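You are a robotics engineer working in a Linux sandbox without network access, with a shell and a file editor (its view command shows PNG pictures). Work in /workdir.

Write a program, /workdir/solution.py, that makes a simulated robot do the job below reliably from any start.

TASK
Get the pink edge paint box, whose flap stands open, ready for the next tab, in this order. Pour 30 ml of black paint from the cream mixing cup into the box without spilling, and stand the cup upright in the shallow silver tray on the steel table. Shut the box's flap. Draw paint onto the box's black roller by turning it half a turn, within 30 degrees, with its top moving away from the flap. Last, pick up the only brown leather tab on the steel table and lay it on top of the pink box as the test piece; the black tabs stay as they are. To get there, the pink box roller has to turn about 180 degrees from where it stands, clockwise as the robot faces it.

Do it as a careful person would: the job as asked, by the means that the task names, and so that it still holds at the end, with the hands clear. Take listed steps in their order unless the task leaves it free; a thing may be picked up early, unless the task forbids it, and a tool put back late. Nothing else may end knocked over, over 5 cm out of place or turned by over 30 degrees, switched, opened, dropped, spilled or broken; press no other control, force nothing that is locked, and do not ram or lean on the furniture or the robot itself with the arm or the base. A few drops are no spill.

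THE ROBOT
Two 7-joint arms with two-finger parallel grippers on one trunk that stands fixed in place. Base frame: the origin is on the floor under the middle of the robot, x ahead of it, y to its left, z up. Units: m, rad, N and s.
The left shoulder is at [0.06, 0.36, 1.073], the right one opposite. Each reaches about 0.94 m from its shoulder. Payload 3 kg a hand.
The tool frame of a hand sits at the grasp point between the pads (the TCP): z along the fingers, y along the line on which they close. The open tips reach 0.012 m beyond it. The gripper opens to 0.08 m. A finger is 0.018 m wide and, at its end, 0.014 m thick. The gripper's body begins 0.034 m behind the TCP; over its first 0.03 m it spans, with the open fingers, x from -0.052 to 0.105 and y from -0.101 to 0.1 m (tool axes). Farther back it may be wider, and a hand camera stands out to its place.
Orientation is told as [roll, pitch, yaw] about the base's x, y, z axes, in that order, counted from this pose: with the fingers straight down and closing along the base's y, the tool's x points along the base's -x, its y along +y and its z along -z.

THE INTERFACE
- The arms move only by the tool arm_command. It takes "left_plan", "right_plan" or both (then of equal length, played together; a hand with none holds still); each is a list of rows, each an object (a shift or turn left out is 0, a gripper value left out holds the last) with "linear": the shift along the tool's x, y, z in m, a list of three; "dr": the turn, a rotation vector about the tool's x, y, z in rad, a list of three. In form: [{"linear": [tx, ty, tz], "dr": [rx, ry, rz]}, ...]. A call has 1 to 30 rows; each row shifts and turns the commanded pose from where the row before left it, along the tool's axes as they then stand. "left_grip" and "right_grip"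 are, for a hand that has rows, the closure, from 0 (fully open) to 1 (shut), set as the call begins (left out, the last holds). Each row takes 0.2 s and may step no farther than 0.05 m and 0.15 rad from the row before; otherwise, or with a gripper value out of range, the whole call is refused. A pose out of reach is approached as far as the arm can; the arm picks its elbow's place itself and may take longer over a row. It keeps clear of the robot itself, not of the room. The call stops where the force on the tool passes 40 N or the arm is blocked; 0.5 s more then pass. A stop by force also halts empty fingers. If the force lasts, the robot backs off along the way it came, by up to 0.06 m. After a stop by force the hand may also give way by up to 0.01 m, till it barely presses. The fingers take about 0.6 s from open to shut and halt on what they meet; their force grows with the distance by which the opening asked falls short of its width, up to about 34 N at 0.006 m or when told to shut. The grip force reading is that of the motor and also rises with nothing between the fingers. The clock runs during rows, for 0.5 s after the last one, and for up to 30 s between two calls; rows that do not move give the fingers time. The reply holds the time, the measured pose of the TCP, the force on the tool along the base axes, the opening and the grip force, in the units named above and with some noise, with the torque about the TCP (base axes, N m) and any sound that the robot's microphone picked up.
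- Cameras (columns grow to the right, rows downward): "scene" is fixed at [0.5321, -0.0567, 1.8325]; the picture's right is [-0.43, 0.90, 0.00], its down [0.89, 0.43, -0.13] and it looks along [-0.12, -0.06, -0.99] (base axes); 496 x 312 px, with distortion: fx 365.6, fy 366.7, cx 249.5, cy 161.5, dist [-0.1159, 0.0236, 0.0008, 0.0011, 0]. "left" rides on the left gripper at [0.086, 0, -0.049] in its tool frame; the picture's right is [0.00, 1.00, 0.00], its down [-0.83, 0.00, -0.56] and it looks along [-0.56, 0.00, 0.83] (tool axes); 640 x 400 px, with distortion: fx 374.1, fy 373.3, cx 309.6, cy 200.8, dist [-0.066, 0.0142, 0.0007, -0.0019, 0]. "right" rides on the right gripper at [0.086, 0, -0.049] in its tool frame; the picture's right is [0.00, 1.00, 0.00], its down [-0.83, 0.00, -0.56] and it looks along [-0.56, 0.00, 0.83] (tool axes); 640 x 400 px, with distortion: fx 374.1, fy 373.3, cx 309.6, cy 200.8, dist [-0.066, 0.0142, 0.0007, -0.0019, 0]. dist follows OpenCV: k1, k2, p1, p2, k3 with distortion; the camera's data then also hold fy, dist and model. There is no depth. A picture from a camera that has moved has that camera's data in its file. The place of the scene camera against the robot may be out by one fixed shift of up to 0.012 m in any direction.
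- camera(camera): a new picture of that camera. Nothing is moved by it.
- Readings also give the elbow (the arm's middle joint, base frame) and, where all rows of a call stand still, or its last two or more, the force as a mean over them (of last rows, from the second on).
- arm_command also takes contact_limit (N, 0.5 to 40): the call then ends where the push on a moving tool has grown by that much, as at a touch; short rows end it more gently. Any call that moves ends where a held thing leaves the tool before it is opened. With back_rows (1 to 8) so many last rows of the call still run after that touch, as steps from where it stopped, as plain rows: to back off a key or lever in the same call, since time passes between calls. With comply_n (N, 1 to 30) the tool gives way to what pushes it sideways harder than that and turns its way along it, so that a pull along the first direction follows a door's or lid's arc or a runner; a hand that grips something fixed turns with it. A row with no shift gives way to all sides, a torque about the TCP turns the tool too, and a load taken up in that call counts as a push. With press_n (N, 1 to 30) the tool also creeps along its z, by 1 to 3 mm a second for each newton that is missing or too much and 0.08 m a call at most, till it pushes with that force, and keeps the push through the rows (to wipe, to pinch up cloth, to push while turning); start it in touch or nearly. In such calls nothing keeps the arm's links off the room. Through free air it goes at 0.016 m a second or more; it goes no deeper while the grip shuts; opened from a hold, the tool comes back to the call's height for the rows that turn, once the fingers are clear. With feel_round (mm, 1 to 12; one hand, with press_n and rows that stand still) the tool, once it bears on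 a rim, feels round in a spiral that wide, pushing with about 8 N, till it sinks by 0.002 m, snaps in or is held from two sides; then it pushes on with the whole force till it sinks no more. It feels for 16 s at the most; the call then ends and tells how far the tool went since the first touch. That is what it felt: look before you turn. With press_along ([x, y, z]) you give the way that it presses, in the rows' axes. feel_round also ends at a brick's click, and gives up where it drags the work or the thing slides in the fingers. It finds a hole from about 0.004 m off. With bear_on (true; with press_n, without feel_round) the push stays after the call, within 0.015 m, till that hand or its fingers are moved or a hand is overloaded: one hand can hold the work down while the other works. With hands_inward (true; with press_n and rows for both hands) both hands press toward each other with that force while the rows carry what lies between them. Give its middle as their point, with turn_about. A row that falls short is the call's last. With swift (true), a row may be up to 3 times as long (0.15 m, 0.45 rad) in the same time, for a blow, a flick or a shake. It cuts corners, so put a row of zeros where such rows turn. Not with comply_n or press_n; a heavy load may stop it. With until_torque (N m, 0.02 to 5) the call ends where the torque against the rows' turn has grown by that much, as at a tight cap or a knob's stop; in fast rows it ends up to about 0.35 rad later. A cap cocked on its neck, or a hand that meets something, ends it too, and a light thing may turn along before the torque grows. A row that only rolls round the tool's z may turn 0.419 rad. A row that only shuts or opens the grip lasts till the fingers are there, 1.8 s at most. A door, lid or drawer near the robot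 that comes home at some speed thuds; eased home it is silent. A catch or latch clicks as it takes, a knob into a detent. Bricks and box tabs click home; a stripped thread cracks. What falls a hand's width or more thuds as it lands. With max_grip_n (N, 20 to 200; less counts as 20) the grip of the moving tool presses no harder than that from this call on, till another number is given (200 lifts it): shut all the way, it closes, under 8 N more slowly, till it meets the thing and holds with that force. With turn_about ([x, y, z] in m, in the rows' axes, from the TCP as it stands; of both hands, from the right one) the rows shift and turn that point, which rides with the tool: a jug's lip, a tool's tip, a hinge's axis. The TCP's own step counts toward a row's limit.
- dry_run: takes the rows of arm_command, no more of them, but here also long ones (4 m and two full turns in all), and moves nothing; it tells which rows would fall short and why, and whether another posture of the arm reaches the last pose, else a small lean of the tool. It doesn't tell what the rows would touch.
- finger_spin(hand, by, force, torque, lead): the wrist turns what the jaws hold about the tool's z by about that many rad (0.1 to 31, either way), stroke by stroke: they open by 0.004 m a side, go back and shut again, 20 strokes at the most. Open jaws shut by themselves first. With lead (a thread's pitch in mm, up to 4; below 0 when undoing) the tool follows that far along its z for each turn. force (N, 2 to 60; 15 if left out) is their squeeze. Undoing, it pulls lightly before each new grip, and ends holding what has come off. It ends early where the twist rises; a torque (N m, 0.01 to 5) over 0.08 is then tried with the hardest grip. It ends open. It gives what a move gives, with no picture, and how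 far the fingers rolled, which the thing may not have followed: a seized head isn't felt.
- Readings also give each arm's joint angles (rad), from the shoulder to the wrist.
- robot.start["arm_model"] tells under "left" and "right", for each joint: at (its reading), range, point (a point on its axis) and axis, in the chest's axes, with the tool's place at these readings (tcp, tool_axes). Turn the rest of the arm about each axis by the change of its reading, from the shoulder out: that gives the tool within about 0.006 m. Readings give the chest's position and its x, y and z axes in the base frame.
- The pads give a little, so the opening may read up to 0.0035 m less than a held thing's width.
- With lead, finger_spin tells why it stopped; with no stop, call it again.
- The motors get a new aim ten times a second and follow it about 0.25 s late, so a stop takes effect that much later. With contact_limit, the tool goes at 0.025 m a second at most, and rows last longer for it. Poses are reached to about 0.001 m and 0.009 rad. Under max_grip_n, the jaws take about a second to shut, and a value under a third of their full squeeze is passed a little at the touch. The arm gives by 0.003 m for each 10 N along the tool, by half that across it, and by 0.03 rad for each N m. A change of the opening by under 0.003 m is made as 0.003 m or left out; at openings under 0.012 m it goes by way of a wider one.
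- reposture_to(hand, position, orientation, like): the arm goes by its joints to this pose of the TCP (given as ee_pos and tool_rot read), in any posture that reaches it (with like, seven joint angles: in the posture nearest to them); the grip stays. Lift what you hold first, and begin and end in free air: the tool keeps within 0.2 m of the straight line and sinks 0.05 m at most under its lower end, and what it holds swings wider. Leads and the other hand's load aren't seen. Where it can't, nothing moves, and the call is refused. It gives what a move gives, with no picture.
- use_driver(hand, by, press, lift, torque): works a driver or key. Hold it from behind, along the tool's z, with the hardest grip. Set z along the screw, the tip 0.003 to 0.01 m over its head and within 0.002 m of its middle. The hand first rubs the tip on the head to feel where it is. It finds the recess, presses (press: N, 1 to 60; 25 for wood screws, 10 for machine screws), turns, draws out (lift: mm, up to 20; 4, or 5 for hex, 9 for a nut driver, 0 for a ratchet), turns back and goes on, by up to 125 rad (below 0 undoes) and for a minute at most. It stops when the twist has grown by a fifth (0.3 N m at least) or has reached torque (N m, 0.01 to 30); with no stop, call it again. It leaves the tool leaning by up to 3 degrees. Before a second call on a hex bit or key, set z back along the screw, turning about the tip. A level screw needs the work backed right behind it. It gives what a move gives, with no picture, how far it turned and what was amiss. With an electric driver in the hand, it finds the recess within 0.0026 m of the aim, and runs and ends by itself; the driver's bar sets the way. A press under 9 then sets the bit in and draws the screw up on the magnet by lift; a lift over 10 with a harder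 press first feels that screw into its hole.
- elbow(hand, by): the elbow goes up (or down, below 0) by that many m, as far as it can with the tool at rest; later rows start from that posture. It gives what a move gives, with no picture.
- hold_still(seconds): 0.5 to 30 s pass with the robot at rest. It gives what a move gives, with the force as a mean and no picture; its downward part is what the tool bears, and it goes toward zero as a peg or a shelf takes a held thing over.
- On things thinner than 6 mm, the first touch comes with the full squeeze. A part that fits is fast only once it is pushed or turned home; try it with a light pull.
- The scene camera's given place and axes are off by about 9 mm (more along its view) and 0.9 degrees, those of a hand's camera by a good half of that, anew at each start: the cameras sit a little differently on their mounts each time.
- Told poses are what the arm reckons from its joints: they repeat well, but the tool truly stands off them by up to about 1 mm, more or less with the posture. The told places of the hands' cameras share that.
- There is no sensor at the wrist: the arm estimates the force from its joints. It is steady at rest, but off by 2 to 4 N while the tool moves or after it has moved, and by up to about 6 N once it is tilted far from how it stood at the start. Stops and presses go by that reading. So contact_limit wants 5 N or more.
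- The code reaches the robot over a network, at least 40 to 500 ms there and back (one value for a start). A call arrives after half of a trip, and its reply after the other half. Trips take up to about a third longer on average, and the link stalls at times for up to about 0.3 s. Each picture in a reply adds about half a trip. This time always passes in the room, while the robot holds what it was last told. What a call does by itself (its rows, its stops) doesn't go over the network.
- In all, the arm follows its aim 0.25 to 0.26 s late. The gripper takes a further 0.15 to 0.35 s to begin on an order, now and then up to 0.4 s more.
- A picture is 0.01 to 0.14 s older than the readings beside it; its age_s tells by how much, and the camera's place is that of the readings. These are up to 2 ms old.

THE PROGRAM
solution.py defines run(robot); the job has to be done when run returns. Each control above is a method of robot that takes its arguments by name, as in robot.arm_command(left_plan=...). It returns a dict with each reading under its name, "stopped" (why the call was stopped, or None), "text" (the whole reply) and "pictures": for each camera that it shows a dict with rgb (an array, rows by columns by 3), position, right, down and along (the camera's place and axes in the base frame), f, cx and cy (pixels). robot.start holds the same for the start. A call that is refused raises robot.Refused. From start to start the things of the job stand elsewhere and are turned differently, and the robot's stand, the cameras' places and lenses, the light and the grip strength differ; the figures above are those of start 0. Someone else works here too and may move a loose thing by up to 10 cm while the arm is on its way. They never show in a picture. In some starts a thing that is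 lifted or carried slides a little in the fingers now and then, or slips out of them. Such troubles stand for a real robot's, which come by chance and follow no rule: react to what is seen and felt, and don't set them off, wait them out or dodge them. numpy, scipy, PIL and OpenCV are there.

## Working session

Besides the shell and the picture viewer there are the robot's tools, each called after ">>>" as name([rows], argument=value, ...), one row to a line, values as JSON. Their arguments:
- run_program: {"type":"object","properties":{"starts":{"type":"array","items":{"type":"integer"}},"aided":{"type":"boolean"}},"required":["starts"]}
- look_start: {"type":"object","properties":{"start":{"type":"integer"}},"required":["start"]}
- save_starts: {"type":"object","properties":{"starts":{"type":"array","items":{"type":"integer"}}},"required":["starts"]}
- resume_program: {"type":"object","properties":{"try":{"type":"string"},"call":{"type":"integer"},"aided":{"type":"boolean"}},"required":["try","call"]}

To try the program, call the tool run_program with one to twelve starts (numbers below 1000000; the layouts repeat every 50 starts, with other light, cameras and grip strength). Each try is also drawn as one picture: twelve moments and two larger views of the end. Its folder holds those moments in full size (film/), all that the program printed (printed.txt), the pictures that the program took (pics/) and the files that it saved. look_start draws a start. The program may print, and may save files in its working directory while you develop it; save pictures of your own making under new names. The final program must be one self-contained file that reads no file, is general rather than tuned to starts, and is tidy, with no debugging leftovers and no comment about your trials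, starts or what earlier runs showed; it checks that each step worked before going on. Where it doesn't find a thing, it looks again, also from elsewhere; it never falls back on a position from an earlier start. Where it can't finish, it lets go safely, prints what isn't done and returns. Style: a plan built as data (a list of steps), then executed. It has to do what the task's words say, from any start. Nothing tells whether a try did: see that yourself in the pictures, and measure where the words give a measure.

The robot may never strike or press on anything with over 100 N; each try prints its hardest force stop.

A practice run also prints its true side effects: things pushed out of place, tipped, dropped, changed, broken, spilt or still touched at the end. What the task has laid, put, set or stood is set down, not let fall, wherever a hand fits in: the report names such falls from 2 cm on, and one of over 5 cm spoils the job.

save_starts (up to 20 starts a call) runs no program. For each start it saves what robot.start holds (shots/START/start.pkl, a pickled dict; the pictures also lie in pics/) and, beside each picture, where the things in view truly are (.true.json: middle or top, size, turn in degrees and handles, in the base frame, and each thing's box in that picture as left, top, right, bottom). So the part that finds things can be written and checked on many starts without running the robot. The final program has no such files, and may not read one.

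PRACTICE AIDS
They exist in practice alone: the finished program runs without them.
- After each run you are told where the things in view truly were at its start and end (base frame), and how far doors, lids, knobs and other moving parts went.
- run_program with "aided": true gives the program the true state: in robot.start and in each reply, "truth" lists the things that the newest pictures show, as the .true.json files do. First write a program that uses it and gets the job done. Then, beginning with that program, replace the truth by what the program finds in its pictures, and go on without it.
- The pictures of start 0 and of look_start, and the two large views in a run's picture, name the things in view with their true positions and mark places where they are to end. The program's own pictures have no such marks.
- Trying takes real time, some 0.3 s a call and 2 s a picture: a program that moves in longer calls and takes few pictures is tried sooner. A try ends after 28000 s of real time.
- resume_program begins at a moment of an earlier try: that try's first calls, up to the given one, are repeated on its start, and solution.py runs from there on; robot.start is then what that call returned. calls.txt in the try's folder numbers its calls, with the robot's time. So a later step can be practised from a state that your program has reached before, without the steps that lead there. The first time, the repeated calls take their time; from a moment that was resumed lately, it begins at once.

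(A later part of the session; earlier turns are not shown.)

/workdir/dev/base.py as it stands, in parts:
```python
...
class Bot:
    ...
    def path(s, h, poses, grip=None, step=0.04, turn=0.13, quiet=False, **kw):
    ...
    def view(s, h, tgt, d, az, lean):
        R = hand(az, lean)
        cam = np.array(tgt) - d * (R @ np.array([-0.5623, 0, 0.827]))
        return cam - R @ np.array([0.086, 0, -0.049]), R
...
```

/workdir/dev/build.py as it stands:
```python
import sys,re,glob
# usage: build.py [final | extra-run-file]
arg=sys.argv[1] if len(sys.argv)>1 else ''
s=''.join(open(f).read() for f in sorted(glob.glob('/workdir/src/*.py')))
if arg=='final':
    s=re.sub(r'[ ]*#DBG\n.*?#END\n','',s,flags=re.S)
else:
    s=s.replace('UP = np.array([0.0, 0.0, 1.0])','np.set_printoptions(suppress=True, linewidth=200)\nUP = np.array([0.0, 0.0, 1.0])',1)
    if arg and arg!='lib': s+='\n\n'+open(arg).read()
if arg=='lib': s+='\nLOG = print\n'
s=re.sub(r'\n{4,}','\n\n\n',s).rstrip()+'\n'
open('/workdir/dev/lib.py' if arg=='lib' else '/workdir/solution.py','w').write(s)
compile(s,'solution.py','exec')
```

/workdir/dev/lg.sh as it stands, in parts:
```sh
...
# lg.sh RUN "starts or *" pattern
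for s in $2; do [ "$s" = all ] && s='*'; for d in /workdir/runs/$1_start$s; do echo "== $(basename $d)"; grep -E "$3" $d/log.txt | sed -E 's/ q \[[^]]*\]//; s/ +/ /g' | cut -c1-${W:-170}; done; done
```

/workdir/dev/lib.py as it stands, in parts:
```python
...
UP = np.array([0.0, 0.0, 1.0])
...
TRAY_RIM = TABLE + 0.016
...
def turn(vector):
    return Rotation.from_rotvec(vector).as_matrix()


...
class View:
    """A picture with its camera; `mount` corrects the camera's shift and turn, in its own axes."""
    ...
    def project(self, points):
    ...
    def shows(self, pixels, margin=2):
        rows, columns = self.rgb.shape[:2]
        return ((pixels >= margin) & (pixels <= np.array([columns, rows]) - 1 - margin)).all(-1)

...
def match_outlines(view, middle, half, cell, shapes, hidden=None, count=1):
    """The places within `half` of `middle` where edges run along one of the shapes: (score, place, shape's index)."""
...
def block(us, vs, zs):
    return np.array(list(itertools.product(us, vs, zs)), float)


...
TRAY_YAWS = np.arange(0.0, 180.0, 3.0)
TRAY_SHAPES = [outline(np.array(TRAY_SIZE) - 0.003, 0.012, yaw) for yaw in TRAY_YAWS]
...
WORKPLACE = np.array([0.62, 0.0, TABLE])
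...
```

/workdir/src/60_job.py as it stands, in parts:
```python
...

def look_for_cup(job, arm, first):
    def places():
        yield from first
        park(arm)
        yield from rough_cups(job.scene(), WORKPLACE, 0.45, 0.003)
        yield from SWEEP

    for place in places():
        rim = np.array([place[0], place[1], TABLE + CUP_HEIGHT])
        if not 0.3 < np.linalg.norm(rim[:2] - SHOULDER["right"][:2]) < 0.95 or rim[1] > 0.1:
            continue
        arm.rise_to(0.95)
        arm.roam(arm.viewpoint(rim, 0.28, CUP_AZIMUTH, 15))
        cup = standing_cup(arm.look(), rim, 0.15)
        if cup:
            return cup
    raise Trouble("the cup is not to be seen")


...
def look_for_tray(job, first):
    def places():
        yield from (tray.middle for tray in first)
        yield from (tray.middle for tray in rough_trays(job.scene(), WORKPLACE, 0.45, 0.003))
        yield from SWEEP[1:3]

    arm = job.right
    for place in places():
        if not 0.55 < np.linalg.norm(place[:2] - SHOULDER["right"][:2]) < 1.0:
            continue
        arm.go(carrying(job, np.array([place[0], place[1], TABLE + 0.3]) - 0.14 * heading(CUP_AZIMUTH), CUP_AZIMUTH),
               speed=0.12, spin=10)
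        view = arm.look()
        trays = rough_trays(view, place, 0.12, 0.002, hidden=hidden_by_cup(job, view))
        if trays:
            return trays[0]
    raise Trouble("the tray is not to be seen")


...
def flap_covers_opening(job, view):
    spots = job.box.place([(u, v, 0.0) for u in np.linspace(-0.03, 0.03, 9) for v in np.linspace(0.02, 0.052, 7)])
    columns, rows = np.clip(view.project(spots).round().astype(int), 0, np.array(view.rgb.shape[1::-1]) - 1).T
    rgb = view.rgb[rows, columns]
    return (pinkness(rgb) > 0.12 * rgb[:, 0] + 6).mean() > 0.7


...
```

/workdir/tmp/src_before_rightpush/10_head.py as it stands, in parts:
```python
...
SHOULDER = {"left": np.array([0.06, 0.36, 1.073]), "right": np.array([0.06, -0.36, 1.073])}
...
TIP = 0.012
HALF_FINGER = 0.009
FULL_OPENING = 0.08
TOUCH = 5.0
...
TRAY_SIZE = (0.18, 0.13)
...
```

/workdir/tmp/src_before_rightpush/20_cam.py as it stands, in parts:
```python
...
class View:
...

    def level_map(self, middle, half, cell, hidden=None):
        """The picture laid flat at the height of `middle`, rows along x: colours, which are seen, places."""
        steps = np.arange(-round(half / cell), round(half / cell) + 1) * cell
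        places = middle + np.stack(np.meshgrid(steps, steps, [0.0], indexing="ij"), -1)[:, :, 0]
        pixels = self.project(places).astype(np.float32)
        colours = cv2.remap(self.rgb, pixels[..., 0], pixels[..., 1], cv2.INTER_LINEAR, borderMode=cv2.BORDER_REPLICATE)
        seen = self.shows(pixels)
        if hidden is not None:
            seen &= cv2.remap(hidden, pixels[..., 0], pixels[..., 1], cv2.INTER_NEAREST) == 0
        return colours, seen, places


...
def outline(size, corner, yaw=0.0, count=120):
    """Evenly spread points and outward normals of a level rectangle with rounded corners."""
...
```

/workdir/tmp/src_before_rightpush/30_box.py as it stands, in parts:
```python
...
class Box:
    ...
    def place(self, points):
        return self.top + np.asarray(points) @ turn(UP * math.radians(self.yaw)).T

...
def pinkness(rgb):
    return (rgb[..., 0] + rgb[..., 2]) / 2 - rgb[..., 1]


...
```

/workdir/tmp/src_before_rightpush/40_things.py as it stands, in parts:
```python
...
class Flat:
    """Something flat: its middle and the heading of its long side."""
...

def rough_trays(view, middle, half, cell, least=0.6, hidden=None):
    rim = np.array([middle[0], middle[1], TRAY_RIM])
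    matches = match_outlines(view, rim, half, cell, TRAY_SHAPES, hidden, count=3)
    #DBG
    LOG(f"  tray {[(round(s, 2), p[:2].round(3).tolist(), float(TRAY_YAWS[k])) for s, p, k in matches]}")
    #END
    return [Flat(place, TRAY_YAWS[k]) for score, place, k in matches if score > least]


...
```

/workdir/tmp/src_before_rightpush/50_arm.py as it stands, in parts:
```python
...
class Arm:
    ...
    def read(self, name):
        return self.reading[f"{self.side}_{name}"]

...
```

```bash
cd /workdir && for s in 468 568; do echo == $s; sed -n 55,90p runs/060_start$s/log.txt | sed -E 's/ q \[[^]]*\]//; s/ +/ /g' | cut -c1-200; done; ls runs/060_start468/pics | tr '\n' ' '
```

```text
== 468
 poured 29.63 of 77.7, missed 5.83
STEP stand the cup in the tray
 tray [(0.63, [0.266, -0.225], 90.0), (0.63, [0.356, 0.123], 177.0), (0.6, [0.524, -0.444], 15.0)]
r t=100.8 [0.2148 0.1479 1.0381] az 350 ln 34.7 err [16.3 -8.7 -6.3] 7.4 F [-0.6, -1.4, -2.2] op 0.0661 MISS stopped in row 20 (left hand): the force on the tool passed its limit at 43 N (the reading
 tray [(0.61, [0.328, 0.143], 174.0), (0.46, [0.358, 0.139], 171.0), (0.37, [0.264, 0.007], 72.0)]
 tray 
r t=103.4 [0.3021 0.1333 0.8891] az 360 ln 34.7 err [ 0.9 -1.4 -0.8] 0.2 F [-1.2, -0.9, -3.0] op 0.0659 
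 cup fit [1. 0.69] seen [66, 120] x [-0. -0.3 -0.1 -4.9 4.8 1.1 -5.2 -6.1] squash 0.0491 ml 45.2
 held [ 9.5 0.3 -7.7] lean 34.98 side -1.53 depth 69.02 ml 45.17 
 tray still 0.36
r t=105.0 [0.3022 0.1336 0.8512] az 360 ln 35.0 err [1.4 0.3 0.2] 0.3 F [-1.2, 0.3, -2.7] op 0.0659 
r t=107.3 [0.3027 0.1337 0.8211] az 360 ln 35.0 err [ 0.1 -0.2 19.4] 0.3 F [-0.9, -0.3, 1.2] op 0.0659 MISS stopped in row 9 (right hand): the force on the tool changed by as much as was asked; the 
 foot [0.3066 0.1308 0.7623] met 0.8405 
r t=108.6 [0.3028 0.1335 0.8212] az 360 ln 35.3 err [-0.7 0.6 18.3] 0.4 F [-0.4, -0.3, 2.6] op 0.0659 MISS stopped in row 4 (right hand): the force on the tool changed by as much as was asked; the 
 foot [0.3053 0.1314 0.7613] met 0.8395 
r t=110.0 [0.3021 0.1341 0.8895] az 360 ln 34.9 err [ 0.9 -1. -1.1] 0.2 F [-0.3, 0.5, -2.5] op 0.0659 
STEP stand the cup in the tray
r t=112.4 [0.1869 0.1682 1.0382] az 350 ln 35.0 err [1. 0. 0.4] 0.3 F [0.7, 1.4, -1.4] op 0.0659 
 tray [(0.59, [0.328, 0.143], 174.0), (0.47, [0.358, 0.139], 174.0), (0.32, [0.266, 0.023], 171.0)]
 tray [(0.62, [0.266, -0.225], 90.0), (0.62, [0.836, -0.255], 159.0), (0.61, [0.524, -0.447], 12.0)]
r t=115.5 [ 0.6949 -0.2298 1.0382] az 350 ln 35.0 err [-442.8 341.6 2.3] 7.5 F [-4.7, 2.4, -4.8] op 0.0659 MISS stopped in row 6 (left hand): the force on the tool passed its limit at 56 N (the readin
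 tray [(0.0, [0.716, -0.375], 0.0), (0.0, [0.716, -0.345], 0.0), (0.0, [0.716, -0.313], 0.0)]
r t=119.7 [ 0.5089 -0.1548 1.0382] az 350 ln 35.0 err [-1.9 -2.5 -2.7] 0.5 F [-1.4, 2.2, -2.9] op 0.0659 
 tray [(0.38, [0.634, -0.228], 0.0), (0.34, [0.666, -0.23], 3.0), (0.33, [0.602, -0.23], 0.0)]
r t=122.4 [ 0.7089 -0.1548 1.0382] az 350 ln 35.0 err [-0.1 -1.7 -2.7] 0.6 F [-1.2, 0.9, -1.9] op 0.0653 
 tray [(0.71, [0.838, -0.238], 165.0), (0.39, [0.804, -0.228], 162.0), (0.33, [0.868, -0.246], 165.0)]
 tray 
r t=125.2 [ 0.8074 -0.2428 0.8892] az 360 ln 35.0 err [-1. -0.4 -2.4] 0.1 F [-0.7, 0.1, -3.2] op 0.0653 
 cup fit [0.97 0.91] seen [69, 120] x [ 2. -0.2 -0.4 2.6 -4.9 -0.6 6.5 16.5] squash 0.0556 ml 46.6
 held [10.9 0.5 -6.2] lean 34.69 side -1.38 depth 68.47 ml 46.58 
 tray still 0.42
r t=126.8 [ 0.8054 -0.2427 0.8517] az 360 ln 34.7 err [-0.8 -0.1 -1.2] 0.4 F [-1.4, 1.1, -1.2] op 0.0653 
r t=129.7 [ 0.8051 -0.2427 0.8224] az 360 ln 34.7 err [-0.2 -0.7 8.8] 0.3 F [-0.9, -0.1, -0.8] op 0.0653 MISS stopped in row 12 (right hand): the force on the tool changed by as much as was asked; the
 foot [ 0.8106 -0.2458 0.7525] met 0.8312 
r t=131.5 [ 0.8049 -0.2434 0.8312] az 360 ln 34.9 err [ 0. 0. -0.1] 0.2 F [-1.1, -0.1, -1.0] op 0.08 
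r t=132.9 [ 0.8049 -0.2434 0.8662] az 360 ln 34.9 err [-0.3 0.2 -0.2] 0.3 F [-0.1, -0.5, -0.7] op 0.08 
== 568
 poured 31.45 of 80.4, missed 4.39
STEP stand the cup in the tray
 tray [(0.75, [0.344, 0.156], 174.0), (0.74, [0.584, -0.444], 18.0), (0.74, [0.833, -0.216], 162.0)]
r t=109.7 [0.2031 0.1801 1.037 ] az 350 ln 34.6 err [ 40.2 -44.2 -14.7] 7.0 F [0.1, -0.8, 0.0] op 0.0669 MISS stopped in row 21 (right hand): the force on the tool passed its limit at 40 N (the readin
 tray [(0.6, [0.328, 0.144], 174.0), (0.49, [0.358, 0.14], 174.0), (0.38, [0.288, 0.038], 60.0)]
 tray 
r t=112.6 [0.3026 0.1335 0.888 ] az 360 ln 34.6 err [ 0.6 -0.4 -1. ] 0.4 F [0.4, -1.2, 0.4] op 0.0669 
 cup fit [1. 0.92] seen [64, 120] x [ 2.1 -0.3 -0.1 7.9 9.1 0.9 -0.7 1.5] squash 0.0442 ml 46.7
 held [11.5 -0.5 -7.8] lean 35.12 side -1.80 depth 68.41 ml 46.73 
 tray still 0.38
r t=114.7 [0.3005 0.1338 0.85 ] az 360 ln 35.1 err [-0.2 0.1 -0.4] 0.4 F [0.5, 0.3, 0.7] op 0.0669 
r t=117.0 [0.3004 0.1339 0.8202] az 360 ln 35.1 err [ 0.2 0.1 20. ] 0.4 F [-0.8, -0.8, 3.8] op 0.0669 MISS stopped in row 7 (right hand): the force on the tool changed by as much as was asked; the 
 foot [0.3056 0.1319 0.7632] met 0.8402 
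r t=118.5 [0.3006 0.134 0.82 ] az 360 ln 35.2 err [-0.2 -0.1 19.3] 0.3 F [0.5, -0.3, 6.3] op 0.0669 MISS stopped in row 4 (right hand): the force on the tool changed by as much as was asked; the 
 foot [0.3056 0.1318 0.7623] met 0.8393 
r t=120.1 [0.3004 0.1339 0.8893] az 360 ln 35.3 err [ 0.2 0.3 -0.9] 0.6 F [0.9, -1.3, 0.1] op 0.0669 
STEP stand the cup in the tray
r t=122.5 [0.1852 0.1687 1.037 ] az 350 ln 35.1 err [ 1. -0.4 -0.4] 0.5 F [1.5, -0.5, -0.2] op 0.0669 
 tray [(0.58, [0.328, 0.142], 174.0), (0.46, [0.358, 0.138], 171.0), (0.35, [0.266, 0.024], 171.0)]
 tray [(0.75, [0.584, -0.444], 18.0), (0.72, [0.833, -0.216], 165.0), (0.64, [0.326, 0.159], 174.0)]
r t=126.3 [ 0.6902 -0.1913 1.037 ] az 350 ln 35.1 err [-432.4 303.6 1.3] 7.2 F [-0.7, -1.0, 0.2] op 0.0669 MISS stopped in row 6 (left hand): the force on the tool passed its limit at 54 N (the readin
 tray [(0.0, [0.713, -0.336], 0.0), (0.0, [0.713, -0.304], 0.0), (0.0, [0.713, -0.272], 0.0)]
r t=128.6 [0.1832 0.1837 1.037 ] az 350 ln 35.1 err [1.5 1.3 0.9] 0.5 F [1.2, -0.2, 0.8] op 0.0669 
 tray [(0.57, [0.328, 0.141], 174.0), (0.44, [0.358, 0.137], 171.0), (0.33, [0.354, 0.267], 177.0)]
r t=133.9 [ 0.5072 -0.1553 1.037 ] az 350 ln 35.1 err [-0.3 1.2 -3.3] 0.5 F [1.9, 0.0, -0.1] op 0.0666 
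 tray [(0.41, [0.652, -0.228], 0.0), (0.36, [0.61, -0.228], 0.0), (0.33, [0.57, -0.23], 0.0)]
r t=137.1 [ 0.7072 -0.1553 1.037 ] az 350 ln 35.1 err [ 0.4 0.8 -2.6] 0.3 F [0.4, 0.4, 0.8] op 0.0666 
 tray [(0.76, [0.832, -0.236], 162.0), (0.38, [0.802, -0.228], 162.0), (0.34, [0.862, -0.246], 162.0)]
 tray 
r t=140.1 [ 0.7996 -0.2402 0.888 ] az 360 ln 35.1 err [-1.2 0.4 -1.4] 0.2 F [0.5, -0.7, 0.5] op 0.0666 
 cup fit [1. 0.95] seen [65, 120] x [ 2.1 0.2 -0.7 -10.9 7.6 -0.9 -0.1 4.2] squash 0.0441 ml 49.0
 held [12.8 -0.7 -6. ] lean 35.56 side -2.42 depth 67.53 ml 48.95 
 tray still 0.54
r t=142.3 [ 0.7976 -0.2403 0.8507] az 360 ln 35.6 err [-0.5 -0.1 -1.2] 0.2 F [-0.2, 0.1, 0.9] op 0.0666 
r t=145.6 [ 0.7974 -0.2404 0.8213] az 360 ln 35.6 err [0.3 0.4 9.2] 0.3 F [1.4, 0.0, 2.3] op 0.0666 MISS stopped in row 13 (right hand): the force on the tool changed by as much as was asked; the
 foot [ 0.8044 -0.2432 0.7529] met 0.8305 
000_left.json 000_left.png 000_right.json 000_right.png 000_scene.json 000_scene.png 002_scene.json 002_scene.png 004_left.json 004_left.png 006_left.json 006_left.png 009_left.json 009_left.png 011_left.json 011_left.png 015_right.json 015_right.png 017_right.json 017_right.png 020_right.json 020_right.png 022_right.json 022_right.png 025_right.json 025_right.png 027_right.json 027_right.png 031_right.json 031_right.png 034_right.json 034_right.png 039_right.json 039_right.png 042_left.json 042_left.png 053_right.json 053_right.png 056_left.json 056_left.png 065_right.json 065_right.png 068_right.json 068_right.png 070_right.json 070_right.png 071_right.json 071_right.png 078_right.json 078_right.png 079_scene.json 079_scene.png 081_right.json 081_right.png 084_right.json 084_right.png 086_right.json 086_right.png 088_right.json 088_right.png 089_right.json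 089_right.png 098_right.json 098_right.png 103_left.json 103_left.png 108_left.json 108_left.png 110_left.json 110_left.png 135_left.json 135_left.png 137_left.json 137_left.png 139_left.json 139_left.png 155_left.json 155_left.png 161_left.json 161_left.png 164_left.json 164_left.png 169_left.json 169_left.png 172_left.json 172_left.png 176_left.json 176_left.png 179_left.json 179_left.png 184_left.json 184_left.png 187_left.json 187_left.png 193_left.json 193_left.png 199_left.json 199_left.png 202_left.json 202_left.png 203_right.json 203_right.png 205_left.json 205_left.png 213_left.json 213_left.png 
```

View /workdir/runs/060_start468/pics/000_scene.png

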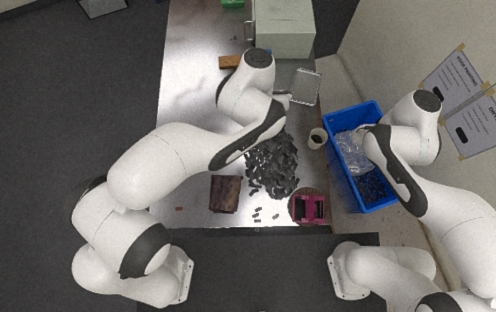

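```bash
cd /workdir && python dev/build.py lib && ls dev && cat runs/060_start468/pics/000_scene.json | head -c 600; echo; cat > dev/t_tray2.py <<'E'
import sys,glob,json,re,pickle,numpy as np
sys.path.insert(0,'/workdir/dev')
import lib
from lib import *
lib.LOG=lambda *a:None
from PIL import Image
from multiprocessing import Pool
def load(png):
    d=json.load(open(png[:-4]+'.json')); d['rgb']=np.array(Image.open(png).convert('RGB')); return d
TR={}
for s in range(50):
    for c in ('scene','left','right'):
        d=json.load(open(f'/workdir/shots/{s}/pics/000_{c}.true.json'))
        d=d if isinstance(d,list) else d.get('things',d)
        for t in d:
            if t['name']=='drying tray': TR[s]=(np.array(t['centre']),t['yaw'])
def colour(view,place,yaw):
    spots=place+block(np.linspace(-.07,.07,15),np.linspace(-.045,.045,10),[-0.012])@turn(UP*math.radians(yaw)).T
    px=view.project(spots); ok=view.shows(px)
    if ok.sum()<10: return np.zeros(3)
    c,r=px[ok].round().astype(int).T
    return np.median(view.rgb[r,c],0)
def job(a):
    png,s=a
    v=View(load(png))
    rim=np.array([*WORKPLACE[:2],TRAY_RIM])
    out=[]
    for sc,p,k in match_outlines(v,rim,0.45,0.003,TRAY_SHAPES,None,count=8):
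        out.append((png,s,sc,p,TRAY_YAWS[k],colour(v,p,TRAY_YAWS[k]),np.linalg.norm((p-TR[s][0])[:2]) if s in TR else -1,np.median(v.rgb.reshape(-1,3),0)))
    return out
if __name__=='__main__':
    P=np.array([t[0] for t in TR.values()]); print(len(TR),P.min(0),P.max(0))
    seen={};
    for png in sorted(glob.glob('/workdir/runs/*_start*/pics/000_scene.png')):
        n=int(re.search(r'start(\d+)',png).group(1)); seen[n]=png
    for s in range(50): seen.setdefault(s,f'/workdir/shots/{s}/pics/000_scene.png')
    with Pool(8) as p: R=p.map(job,[(png,n%50) for n,png in seen.items()])
    pickle.dump(R,open('/workdir/dev/tray2.pkl','wb'))
    print(len(R))
E
nproc; time python dev/t_tray2.py
```

```text
base.py
boxfit0.py
build.py
cam.py
collect.py
final_a.py
lg.sh
lib.py
m1.py
m2.py
m3.py
m4.py
m5.py
mont.py
t2.py
t3.py
t_box.py
t_cup.py
t_free.py
t_hold4.py
t_lay.py
t_mount.py
t_pourfit.py
t_scene.py
t_seat.py
x_dip.py
x_drag.py
x_drop.py
x_dry.py
x_hold.py
x_hold2.py
x_hold3.py
x_hold4.py
x_pinch.py
x_pinch2.py
x_pinch3.py
x_pour.py
x_push.py
x_tab.py
x_top.py
x_why.py
x_wide.py
{"position": [0.1473, 0.0223, 1.8708], "right": [-0.0244, -0.9997, 0.0], "down": [-0.9574, 0.0234, -0.2878], "along": [0.2877, -0.007, -0.9577], "f": 270.4, "cx": 249.5, "cy": 161.5, "fy": 271.3, "dist": [-0.1159, 0.0236, 0.0008, 0.0011, 0], "model": "radial", "age_s": 0.059}
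2
50 [ 0.7   -0.295  0.758] [ 0.932 -0.133  0.758]
112
real	0m51.066s
user	1m39.887s
sys	0m0.600s
```

```bash
cd /workdir && python - <<'E'
import pickle,numpy as np
R=pickle.load(open('dev/tray2.pkl','rb'))
import matplotlib
E
python - <<'E'
import pickle,numpy as np
np.set_printoptions(suppress=True,linewidth=200,precision=2)
R=pickle.load(open('/workdir/dev/tray2.pkl','rb'))
ranks=[];T=[];F=[]
for r in R:
    k=[i for i,x in enumerate(r) if x[6]<0.05]
    ranks.append(k[0] if k else -1)
    for i,x in enumerate(r):
        c=x[5]; ch=(c.max()-c.min())/(c.mean()+20)
        (T if k and i==k[0] else F).append((x[2],c.mean(),ch,c.mean()/x[7].mean(),x[1],*x[3][:2],x[6]))
print(np.unique(ranks,return_counts=True))
T=np.array(T);F=np.array(F)
for i,n in enumerate(['score','bright','chroma','rel']): print(n,np.percentile(T[:,i],[0,2,10,50,90,98,100]))
print('dist',np.percentile(T[:,7],[0,50,90,100]))
print(T[np.argsort(T[:,3])][:10]); print(T[np.argsort(-T[:,2])][:8]);print(T[np.argsort(T[:,0])][:10])
F=F[F[:,0]>0.55]; print(len(F))
G=F[(F[:,2]<0.25)]
print(len(G)); print(G[np.argsort(-G[:,0])][:40])
E
```

```text
(array([0, 1, 2, 3]), array([107,   3,   1,   1]))
score [0.54 0.68 0.74 0.83 0.9  0.93 0.95]
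bright [ 99.5  111.04 123.87 167.08 251.83 255.   255.  ]
chroma [0.   0.   0.01 0.04 0.09 0.13 0.15]
rel [1.06 1.1  1.29 1.66 2.31 2.52 2.66]
dist [0.   0.02 0.03 0.04]
[[  0.77 101.83   0.09   1.06   3.     0.88  -0.23   0.02]
 [  0.54  99.5    0.08   1.08  18.     0.84  -0.26   0.02]
 [  0.78 111.     0.11   1.1    6.     0.8   -0.11   0.02]
 [  0.69 122.17   0.03   1.11  43.     0.87  -0.21   0.02]
 [  0.63 132.33   0.03   1.13  18.     0.83  -0.23   0.01]
 [  0.79 113.17   0.05   1.15  16.     0.94  -0.17   0.02]
 [  0.7  127.     0.04   1.17  20.     0.88  -0.22   0.01]
 [  0.81 119.     0.09   1.2    6.     0.8   -0.12   0.01]
 [  0.73 140.     0.08   1.24  18.     0.82  -0.24   0.02]
 [  0.78 129.33   0.08   1.26  30.     0.69  -0.25   0.01]]
[[  0.78 132.67   0.15   1.3   28.     0.73  -0.17   0.03]
 [  0.75 142.17   0.14   1.63  25.     0.82  -0.24   0.02]
 [  0.84 138.67   0.13   1.36  22.     0.76  -0.26   0.02]
 [  0.81 184.33   0.12   1.72   2.     0.76  -0.17   0.03]
 [  0.83 167.5    0.11   1.9   40.     0.71  -0.26   0.02]
 [  0.85 169.67   0.11   1.71  10.     0.75  -0.15   0.01]
 [  0.78 111.     0.11   1.1    6.     0.8   -0.11   0.02]
 [  0.78 128.5    0.1    1.32  19.     0.77  -0.17   0.03]]
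[[  0.54  99.5    0.08   1.08  18.     0.84  -0.26   0.02]
 [  0.63 132.33   0.03   1.13  18.     0.83  -0.23   0.01]
 [  0.68 168.     0.01   1.66  35.     0.74  -0.2    0.01]
 [  0.69 122.17   0.03   1.11  43.     0.87  -0.21   0.02]
 [  0.7  127.     0.04   1.17  20.     0.88  -0.22   0.01]
 [  0.73 133.67   0.01   1.45  30.     0.68  -0.24   0.02]
 [  0.73 140.     0.08   1.24  18.     0.82  -0.24   0.02]
 [  0.73 130.33   0.01   1.31  46.     0.75  -0.14   0.01]
 [  0.73 140.     0.05   1.35  18.     0.84  -0.21   0.03]
 [  0.73 114.33   0.02   1.36  14.     0.74  -0.19   0.01]]
412
251
[[  0.78  80.33   0.21   0.58  14.     0.52   0.2    0.46]
 [  0.76  71.33   0.21   0.56  23.     0.44   0.11   0.56]
 [  0.76  83.17   0.15   0.64   1.     0.45   0.14   0.58]
 [  0.75  57.5    0.24   0.66  25.     0.55   0.16   0.47]
 [  0.75  61.67   0.13   0.5   18.     0.34   0.16   0.63]
 [  0.75  72.5    0.13   0.67  34.     0.53   0.12   0.46]
 [  0.73  49.33   0.13   0.53  40.     0.4    0.15   0.5 ]
 [  0.73  89.17   0.14   0.64   9.     0.53   0.17   0.45]
 [  0.73  52.33   0.17   0.55  27.     0.44   0.13   0.46]
 [  0.72  56.67   0.25   0.55  28.     0.47   0.21   0.49]
 [  0.72  66.5    0.13   0.55   3.     0.43   0.15   0.59]
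 [  0.72  53.67   0.23   0.55  19.     0.49   0.22   0.45]
 [  0.72  70.83   0.14   0.68  45.     0.49   0.2    0.47]
 [  0.71  56.67   0.17   0.5    1.     0.45   0.13   0.57]
 [  0.71  70.17   0.14   0.56  42.     0.48   0.1    0.48]
 [  0.71  49.5    0.14   0.6    0.     0.48   0.21   0.49]
 [  0.71  99.5    0.17   0.97  30.     0.57  -0.45   0.24]
 [  0.71  49.5    0.17   0.56  15.     0.48   0.18   0.46]
 [  0.71 113.67   0.06   1.2   18.     1.06  -0.19   0.23]
 [  0.71  60.33   0.19   0.61   1.     0.41   0.17   0.63]
 [  0.71  78.     0.15   0.68  36.     0.48   0.14   0.47]
 [  0.71  69.83   0.18   0.76  33.     0.46   0.2    0.46]
 [  0.71  78.83   0.22   0.69  37.     0.52   0.14   0.47]
 [  0.7   56.     0.12   0.57  28.     0.48   0.18   0.47]
 [  0.7   69.83   0.13   0.56   7.     0.49   0.18   0.52]
 [  0.7   62.5    0.16   0.7   10.     0.46   0.24   0.48]
 [  0.7   59.67   0.15   0.58  35.     0.48   0.18   0.46]
 [  0.7   67.83   0.17   0.59  24.     0.53   0.19   0.52]
 [  0.7   60.83   0.14   0.62  32.     0.43   0.12   0.51]
 [  0.69  53.17   0.08   0.51   4.     0.44   0.25   0.47]
 [  0.69 130.67   0.09   1.18   6.     1.07  -0.07   0.27]
 [  0.69  51.5    0.13   0.58  39.     0.42   0.24   0.47]
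 [  0.69  68.33   0.05   0.59  23.     0.24   0.28   0.82]
 [  0.69  75.17   0.16   0.57  22.     0.47   0.15   0.49]
 [  0.69  92.33   0.23   0.82  18.     0.26  -0.21   0.58]
 [  0.69  58.5    0.17   0.56  26.     0.5    0.18   0.45]
 [  0.69  81.67   0.03   0.76  17.     0.23   0.14   0.62]
 [  0.68  79.67   0.15   0.63  26.     0.49   0.18   0.46]
 [  0.68  24.67   0.04   0.2   42.     0.25  -0.07   0.55]
 [  0.68  56.     0.18   0.54  30.     0.43   0.13   0.46]]Traceback (most recent call last):
  File "<stdin>", line 3, in <module>
ModuleNotFoundError: No module named 'matplotlib'
```

```bash
cd /workdir && cat > dev/t_tray3.py <<'E'
from t_tray2 import *
RAG={}
for s in range(50):
    for c in ('scene','left','right'):
        d=json.load(open(f'/workdir/shots/{s}/pics/000_{c}.true.json'))
        d=d if isinstance(d,list) else d.get('things',d)
        for t in d:
            if t['name']=='wiping rag': RAG[s]=(np.array(t['centre']),0)
def job(run):
    n=int(re.search(r'start(\d+)',run).group(1)); s=n%50
    out=[]
    for js in sorted(glob.glob(run+'/pics/*_right.json')+glob.glob(run+'/pics/*_left.json')):
        d=json.load(open(js)); 
        d['rgb']=np.zeros((400,640,3),np.uint8); v=View(d)
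        for kind,D in (('tray',TR),('rag',RAG)):
            if s not in D: continue
            p=D[s][0]; px=v.project(p)
            if not v.shows(px,60) or np.linalg.norm(p-v.position)>0.5 or (kind=='tray' and 'left' in js): continue
            if kind=='rag' and sum(o[0]=='rag' for o in out)>1: continue
            v=View(load(js[:-5]+'.png'))
            sc,q,k=match_outlines(v,np.array([*p[:2],TRAY_RIM]),0.03,0.002,TRAY_SHAPES)[0]
            c=colour(v,q,TRAY_YAWS[k]); m=np.median(v.rgb.reshape(-1,3),0)
            out.append((kind,js,sc,c.mean(),np.ptp(c)/(c.mean()+20),c.mean()/m.mean(),v.position[2]))
    return out
if __name__=='__main__':
    runs=[r for k in ('038','041','043','048','055','058','060') for r in glob.glob(f'/workdir/runs/{k}_start*')]
    with Pool(2) as p: R=sum(p.map(job,runs),[])
    pickle.dump(R,open('/workdir/dev/tray3.pkl','wb'))
    for kind in ('tray','rag'):
        A=np.array([r[2:] for r in R if r[0]==kind and r[2]>0.5]); print(kind,len(A),len(RAG))
        for i,n in enumerate(['score','bright','chroma','rel','z']): print(n,np.percentile(A[:,i],[0,2,10,50,90,98,100]).round(2))
E
cd dev && time python t_tray3.py
```

```text
tray 268 14
score [0.52 0.54 0.57 0.69 0.9  0.93 0.94]
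bright [ 87.17 106.28 121.   159.5  206.32 248.07 255.  ]
chroma [0.   0.   0.01 0.05 0.12 0.16 0.24]
rel [0.85 0.94 1.07 1.42 1.87 2.1  2.3 ]
z [0.97 0.97 0.98 1.06 1.13 1.13 1.13]
rag 23 14
score [0.5  0.5  0.51 0.55 0.67 0.71 0.71]
bright [ 59.5   60.53  62.47  92.67 110.23 114.17 116.67]
chroma [0.11 0.11 0.12 0.17 0.27 0.28 0.3 ]
rel [0.56 0.56 0.57 1.02 1.06 1.08 1.09]
z [1.09 1.1  1.1  1.11 1.15 1.16 1.17]
real	0m14.088s
user	0m23.137s
sys	0m0.363s
```

```bash
cd /workdir && cat > dev/t_tray4.py <<'E'
from t_tray2 import *
def ring(view,place,yaw):
    pts=outline(np.array(TRAY_SIZE)+0.05,0.03,yaw)[0]+place-0.016*UP
    px=view.project(pts); ok=view.shows(px)
    if ok.sum()<10: return 1
    c,r=px[ok].round().astype(int).T
    return np.median(view.rgb[r,c].mean(1))
R=pickle.load(open('/workdir/dev/tray2.pkl','rb'))
T=[];F=[]
for r in R:
    v=View(load(r[0][0])); k=[i for i,x in enumerate(r) if x[6]<0.05]
    for i,x in enumerate(r):
        c=x[5]
        (T if i==k[0] else F).append((x[2],c.mean()/ring(v,x[3],x[4]),np.ptp(c)/(c.mean()+20),c.mean()/x[7].mean(),c.mean()/np.percentile(v.rgb.mean(-1),90),x[1],*x[3][:2]))
np.set_printoptions(suppress=True,precision=2)
T=np.array(T);F=np.array(F)
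print('true',np.percentile(T[:,:5],[0,2,10,50,90,100],axis=0))
rag=F[(F[:,0]>0.55)&(F[:,7]>0.08)&(F[:,7]<0.26)&(F[:,6]>0.3)&(F[:,6]<0.58)]
print('rag',len(rag),np.percentile(rag[:,:5],[0,2,10,50,90,100],axis=0))
F=F[(F[:,0]>0.55)&(F[:,2]<0.25)&(F[:,3]>0.9)]; print(len(F)); print(F[np.argsort(-F[:,0])][:30])
R3=pickle.load(open('/workdir/dev/tray3.pkl','rb'))
from t_tray3 import RAG
for kind,D in(('tray',TR),('rag',RAG)):
    A=[]
    for r in R3:
        if r[0]==kind and r[2]>0.5:
            s=int(re.search(r'start(\d+)',r[1]).group(1))%50; v=View(load(r[1][:-5]+'.png')); p=D[s][0]
            sc,q,k=match_outlines(v,np.array([*p[:2],TRAY_RIM]),0.03,0.002,TRAY_SHAPES)[0]
            A.append((r[3]/ring(v,q,TRAY_YAWS[k]),r[3]/np.percentile(v.rgb.mean(-1),90)))
    print(kind,np.percentile(A,[0,2,10,50,90,100],axis=0).T)
E
cd dev && python t_tray4.py
```

```text
true [[0.54 0.96 0.   1.06 0.47]
 [0.68 1.03 0.   1.1  0.55]
 [0.74 1.21 0.01 1.29 0.57]
 [0.83 1.98 0.04 1.66 0.84]
 [0.9  2.22 0.09 2.31 1.17]
 [0.95 2.59 0.15 2.66 1.3 ]]
rag 72 [[0.55 0.36 0.   0.5  0.24]
 [0.55 0.42 0.07 0.5  0.24]
 [0.59 0.48 0.13 0.53 0.25]
 [0.68 0.55 0.16 0.6  0.31]
 [0.73 0.62 0.21 0.76 0.38]
 [0.78 3.03 0.25 2.51 1.11]]
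101
[[ 0.71  1.65  0.17  0.97  0.44 30.    0.57 -0.45]
 [ 0.71  1.37  0.06  1.2   0.54 18.    1.06 -0.19]
 [ 0.69  1.34  0.09  1.18  0.59  6.    1.07 -0.07]
 [ 0.66  2.07  0.17  1.01  0.55 20.    0.65 -0.43]
 [ 0.66  1.89  0.25  1.26  0.57 14.    0.78 -0.38]
 [ 0.65  1.12  0.15  0.94  0.48 43.    0.63 -0.45]
 [ 0.65  1.89  0.12  1.04  0.69 14.    0.86 -0.36]
 [ 0.65  2.06  0.17  1.16  0.57 35.    0.74 -0.38]
 [ 0.65  1.94  0.13  1.01  0.5  16.    0.3  -0.4 ]
 [ 0.65  3.24  0.    2.02  1.23 26.    0.57 -0.18]
 [ 0.63  2.85  0.02  2.51  1.15 45.    0.56 -0.17]
 [ 0.63  1.22  0.12  1.18  0.57 18.    1.05 -0.18]
 [ 0.62  2.88  0.02  2.33  1.26 20.    0.36 -0.04]
 [ 0.62  2.09  0.2   1.04  0.47 27.    0.57 -0.45]
 [ 0.62  2.02  0.09  1.21  0.71 37.    0.86 -0.42]
 [ 0.62  1.86  0.19  0.94  0.57 16.    0.83 -0.43]
 [ 0.62  1.98  0.17  1.06  0.57 31.    0.75 -0.41]
 [ 0.62  1.79  0.13  1.1   0.54 16.    0.71 -0.42]
 [ 0.62  0.58  0.06  0.98  0.33 29.    0.53 -0.32]
 [ 0.61  2.01  0.14  1.18  0.63 21.    0.84 -0.34]
 [ 0.61  2.19  0.05  1.18  0.64 21.    0.3   0.14]
 [ 0.61  1.59  0.19  0.98  0.47 31.    0.66 -0.41]
 [ 0.61  1.77  0.23  1.17  0.48 39.    0.57 -0.38]
 [ 0.61  1.84  0.16  1.    0.57 12.    0.8  -0.42]
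 [ 0.61  3.03  0.    2.51  1.11 38.    0.31  0.24]
 [ 0.61  2.09  0.16  1.04  0.56 18.    0.57 -0.44]
 [ 0.6   1.93  0.11  1.22  0.52 49.    0.72 -0.44]
 [ 0.6   2.06  0.11  1.15  0.58 10.    0.8  -0.32]
 [ 0.6   1.76  0.19  1.36  0.53 39.    0.78 -0.37]
 [ 0.6   3.56  0.    2.17  1.18 18.    0.27 -0.05]]
tray [[0.85 0.89 1.05 1.42 1.95 2.77]
 [0.46 0.48 0.57 0.72 0.98 1.35]]
rag [[0.33 0.33 0.35 0.53 0.61 0.62]
 [0.28 0.29 0.3  0.53 0.57 0.58]]
```

```bash
cd /workdir && python - <<'E'
def sub(p,a,b):
    s=open(p).read(); assert s.count(a)==1,(p,a); open(p,'w').write(s.replace(a,b))
sub('src/10_head.py',"HALF_FINGER = 0.009\n","")
sub('src/20_cam.py','''    def level_map(self,''','''    def colours(self, points):
        """The colours at those of the points that are in the picture."""
        pixels = self.project(points)
        columns, rows = pixels[self.shows(pixels)].round().astype(int).T
        return self.rgb[rows, columns]

    def level_map(self,''')
sub('src/40_things.py','''def rough_trays(view, middle, half, cell, least=0.6, hidden=None):
    rim = np.array([middle[0], middle[1], TRAY_RIM])
    matches = match_outlines(view, rim, half, cell, TRAY_SHAPES, hidden, count=3)
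''','''def silvery(view, tray):
    """Whether the inside is grey and about as bright as the steel round it, which the rag's is not."""
    inside, round_it = (view.colours(tray.middle + outline(np.array(TRAY_SIZE) + grown, 0.02, tray.yaw)[0])
                        for grown in (-0.055, 0.05))
    if not len(inside) or not len(round_it):
        return False
    colour = np.median(inside, axis=0)
    return colour.mean() > 0.72 * np.median(round_it.mean(1)) and np.ptp(colour) < 0.3 * (colour.mean() + 20)


def rough_trays(view, middle, half, cell, least=0.6, hidden=None):
    rim = np.array([middle[0], middle[1], TRAY_RIM])
    matches = match_outlines(view, rim, half, cell, TRAY_SHAPES, hidden, count=5)
''')
sub('src/40_things.py','''    return [Flat(place, TRAY_YAWS[k]) for score, place, k in matches if score > least]
''','''    trays = [Flat(place, TRAY_YAWS[k]) for score, place, k in matches if score > least]
    return [tray for tray in trays if silvery(view, tray)]
''')
sub('src/60_job.py','''def look_for_cup(job, arm, first):
''','''def on_right_side(place, nearest, farthest):
    """Whether a place lies that far from the right shoulder, and away from the left arm."""
    return nearest < np.linalg.norm((place - SHOULDER["right"])[:2]) < farthest and place[1] < 0.08


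def look_for_cup(job, arm, first):
''')
sub('src/60_job.py','''if not 0.3 < np.linalg.norm(rim[:2] - SHOULDER["right"][:2]) < 0.95 or rim[1] > 0.1:''','''if not on_right_side(rim, 0.3, 0.95):''')
sub('src/60_job.py','''if not 0.55 < np.linalg.norm(place[:2] - SHOULDER["right"][:2]) < 1.0:''','''if not on_right_side(place, 0.55, 1.0):''')
sub('src/60_job.py','''    columns, rows = np.clip(view.project(spots).round().astype(int), 0, np.array(view.rgb.shape[1::-1]) - 1).T
    rgb = view.rgb[rows, columns]
    return (pinkness(rgb) > 0.12 * rgb[:, 0] + 6).mean() > 0.7
''','''    rgb = view.colours(spots)
    return (pinkness(rgb) > 0.12 * rgb[:, 0] + 6).sum() > 0.7 * len(spots)
''')
E
python dev/build.py lib; grep -n "def block" -A4 src/*.py
cat > dev/t_tray5.py <<'E'
from t_tray2 import *
R=pickle.load(open('/workdir/dev/tray2.pkl','rb'))
ranks=[];nf=0
for r in R:
    v=View(load(r[0][0]))
    c=[x for x in r[:5] if x[2]>0.6 and silvery(v,Flat(x[3],x[4])) and on_right_side(x[3],0.55,1.0)]
    k=[i for i,x in enumerate(c) if x[6]<0.05]; ranks.append(k[0] if k else -1)
    if not k or k[0]: print(r[0][0],[(round(x[2],2),x[3][:2].round(2)) for x in c])
print(np.unique(ranks,return_counts=True))
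R3=pickle.load(open('/workdir/dev/tray3.pkl','rb'))
from t_tray3 import RAG
for kind,D in(('tray',TR),('rag',RAG)):
    A=[]
    for r in R3:
        if r[0]==kind and r[2]>0.5:
            s=int(re.search(r'start(\d+)',r[1]).group(1))%50; v=View(load(r[1][:-5]+'.png')); p=D[s][0]
            sc,q,k=match_outlines(v,np.array([*p[:2],TRAY_RIM]),0.03,0.002,TRAY_SHAPES)[0]
            A.append(silvery(v,Flat(q,TRAY_YAWS[k])))
            if A[-1]!=(kind=='tray'): print(r)
    print(kind,sum(A),len(A))
C=[]
for s in range(50):
    for c in ('scene','left','right'):
        for t in json.load(open(f'/workdir/shots/{s}/pics/000_{c}.true.json')):
            if t['name']=='mixing cup': C.append(t['centre'])
print(np.min(C,0),np.max(C,0))
E
cd dev; python t_tray5.py
```

```text
src/30_box.py:3:def block(us, vs, zs):
src/30_box.py-4-    return np.array(list(itertools.product(us, vs, zs)), float)
src/30_box.py-5-
src/30_box.py-6-
src/30_box.py-7-BOX_BODY = [block((-0.051, 0.051), (-0.0597, 0.0595), (-0.037, -0.008)),
--
src/30_box.py:27:    def blocks(self):
src/30_box.py-28-        return self.place(BOX_BODY + [BOX_FLAP @ turn([math.radians(self.flap), 0, 0]).T + HINGE])
src/30_box.py-29-
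src/30_box.py-30-
src/30_box.py-31-def pinkness(rgb):
/workdir/runs/060_start468/pics/000_scene.png []
(array([-1,  0]), array([  1, 111]))
tray 268 268
rag 0 23Traceback (most recent call last):
  File "/workdir/dev/t_tray5.py", line 25, in <module>
    if t['name']=='mixing cup': C.append(t['centre'])
       ~^^^^^^^^
TypeError: string indices must be integers, not 'str'
```

```bash
cd /workdir && python - <<'E'
import json,numpy as np
C=[]
for s in range(50):
    for c in ('scene','left','right'):
        d=json.load(open(f'/workdir/shots/{s}/pics/000_{c}.true.json')); d=d if isinstance(d,list) else d.get('things',d)
        for t in d:
            if t['name']=='mixing cup': C.append(t['centre'])
print(np.min(C,0),np.max(C,0))
E
python dev/build.py
```

```text
[ 0.425 -0.28   0.795] [ 0.783 -0.13   0.795]
```

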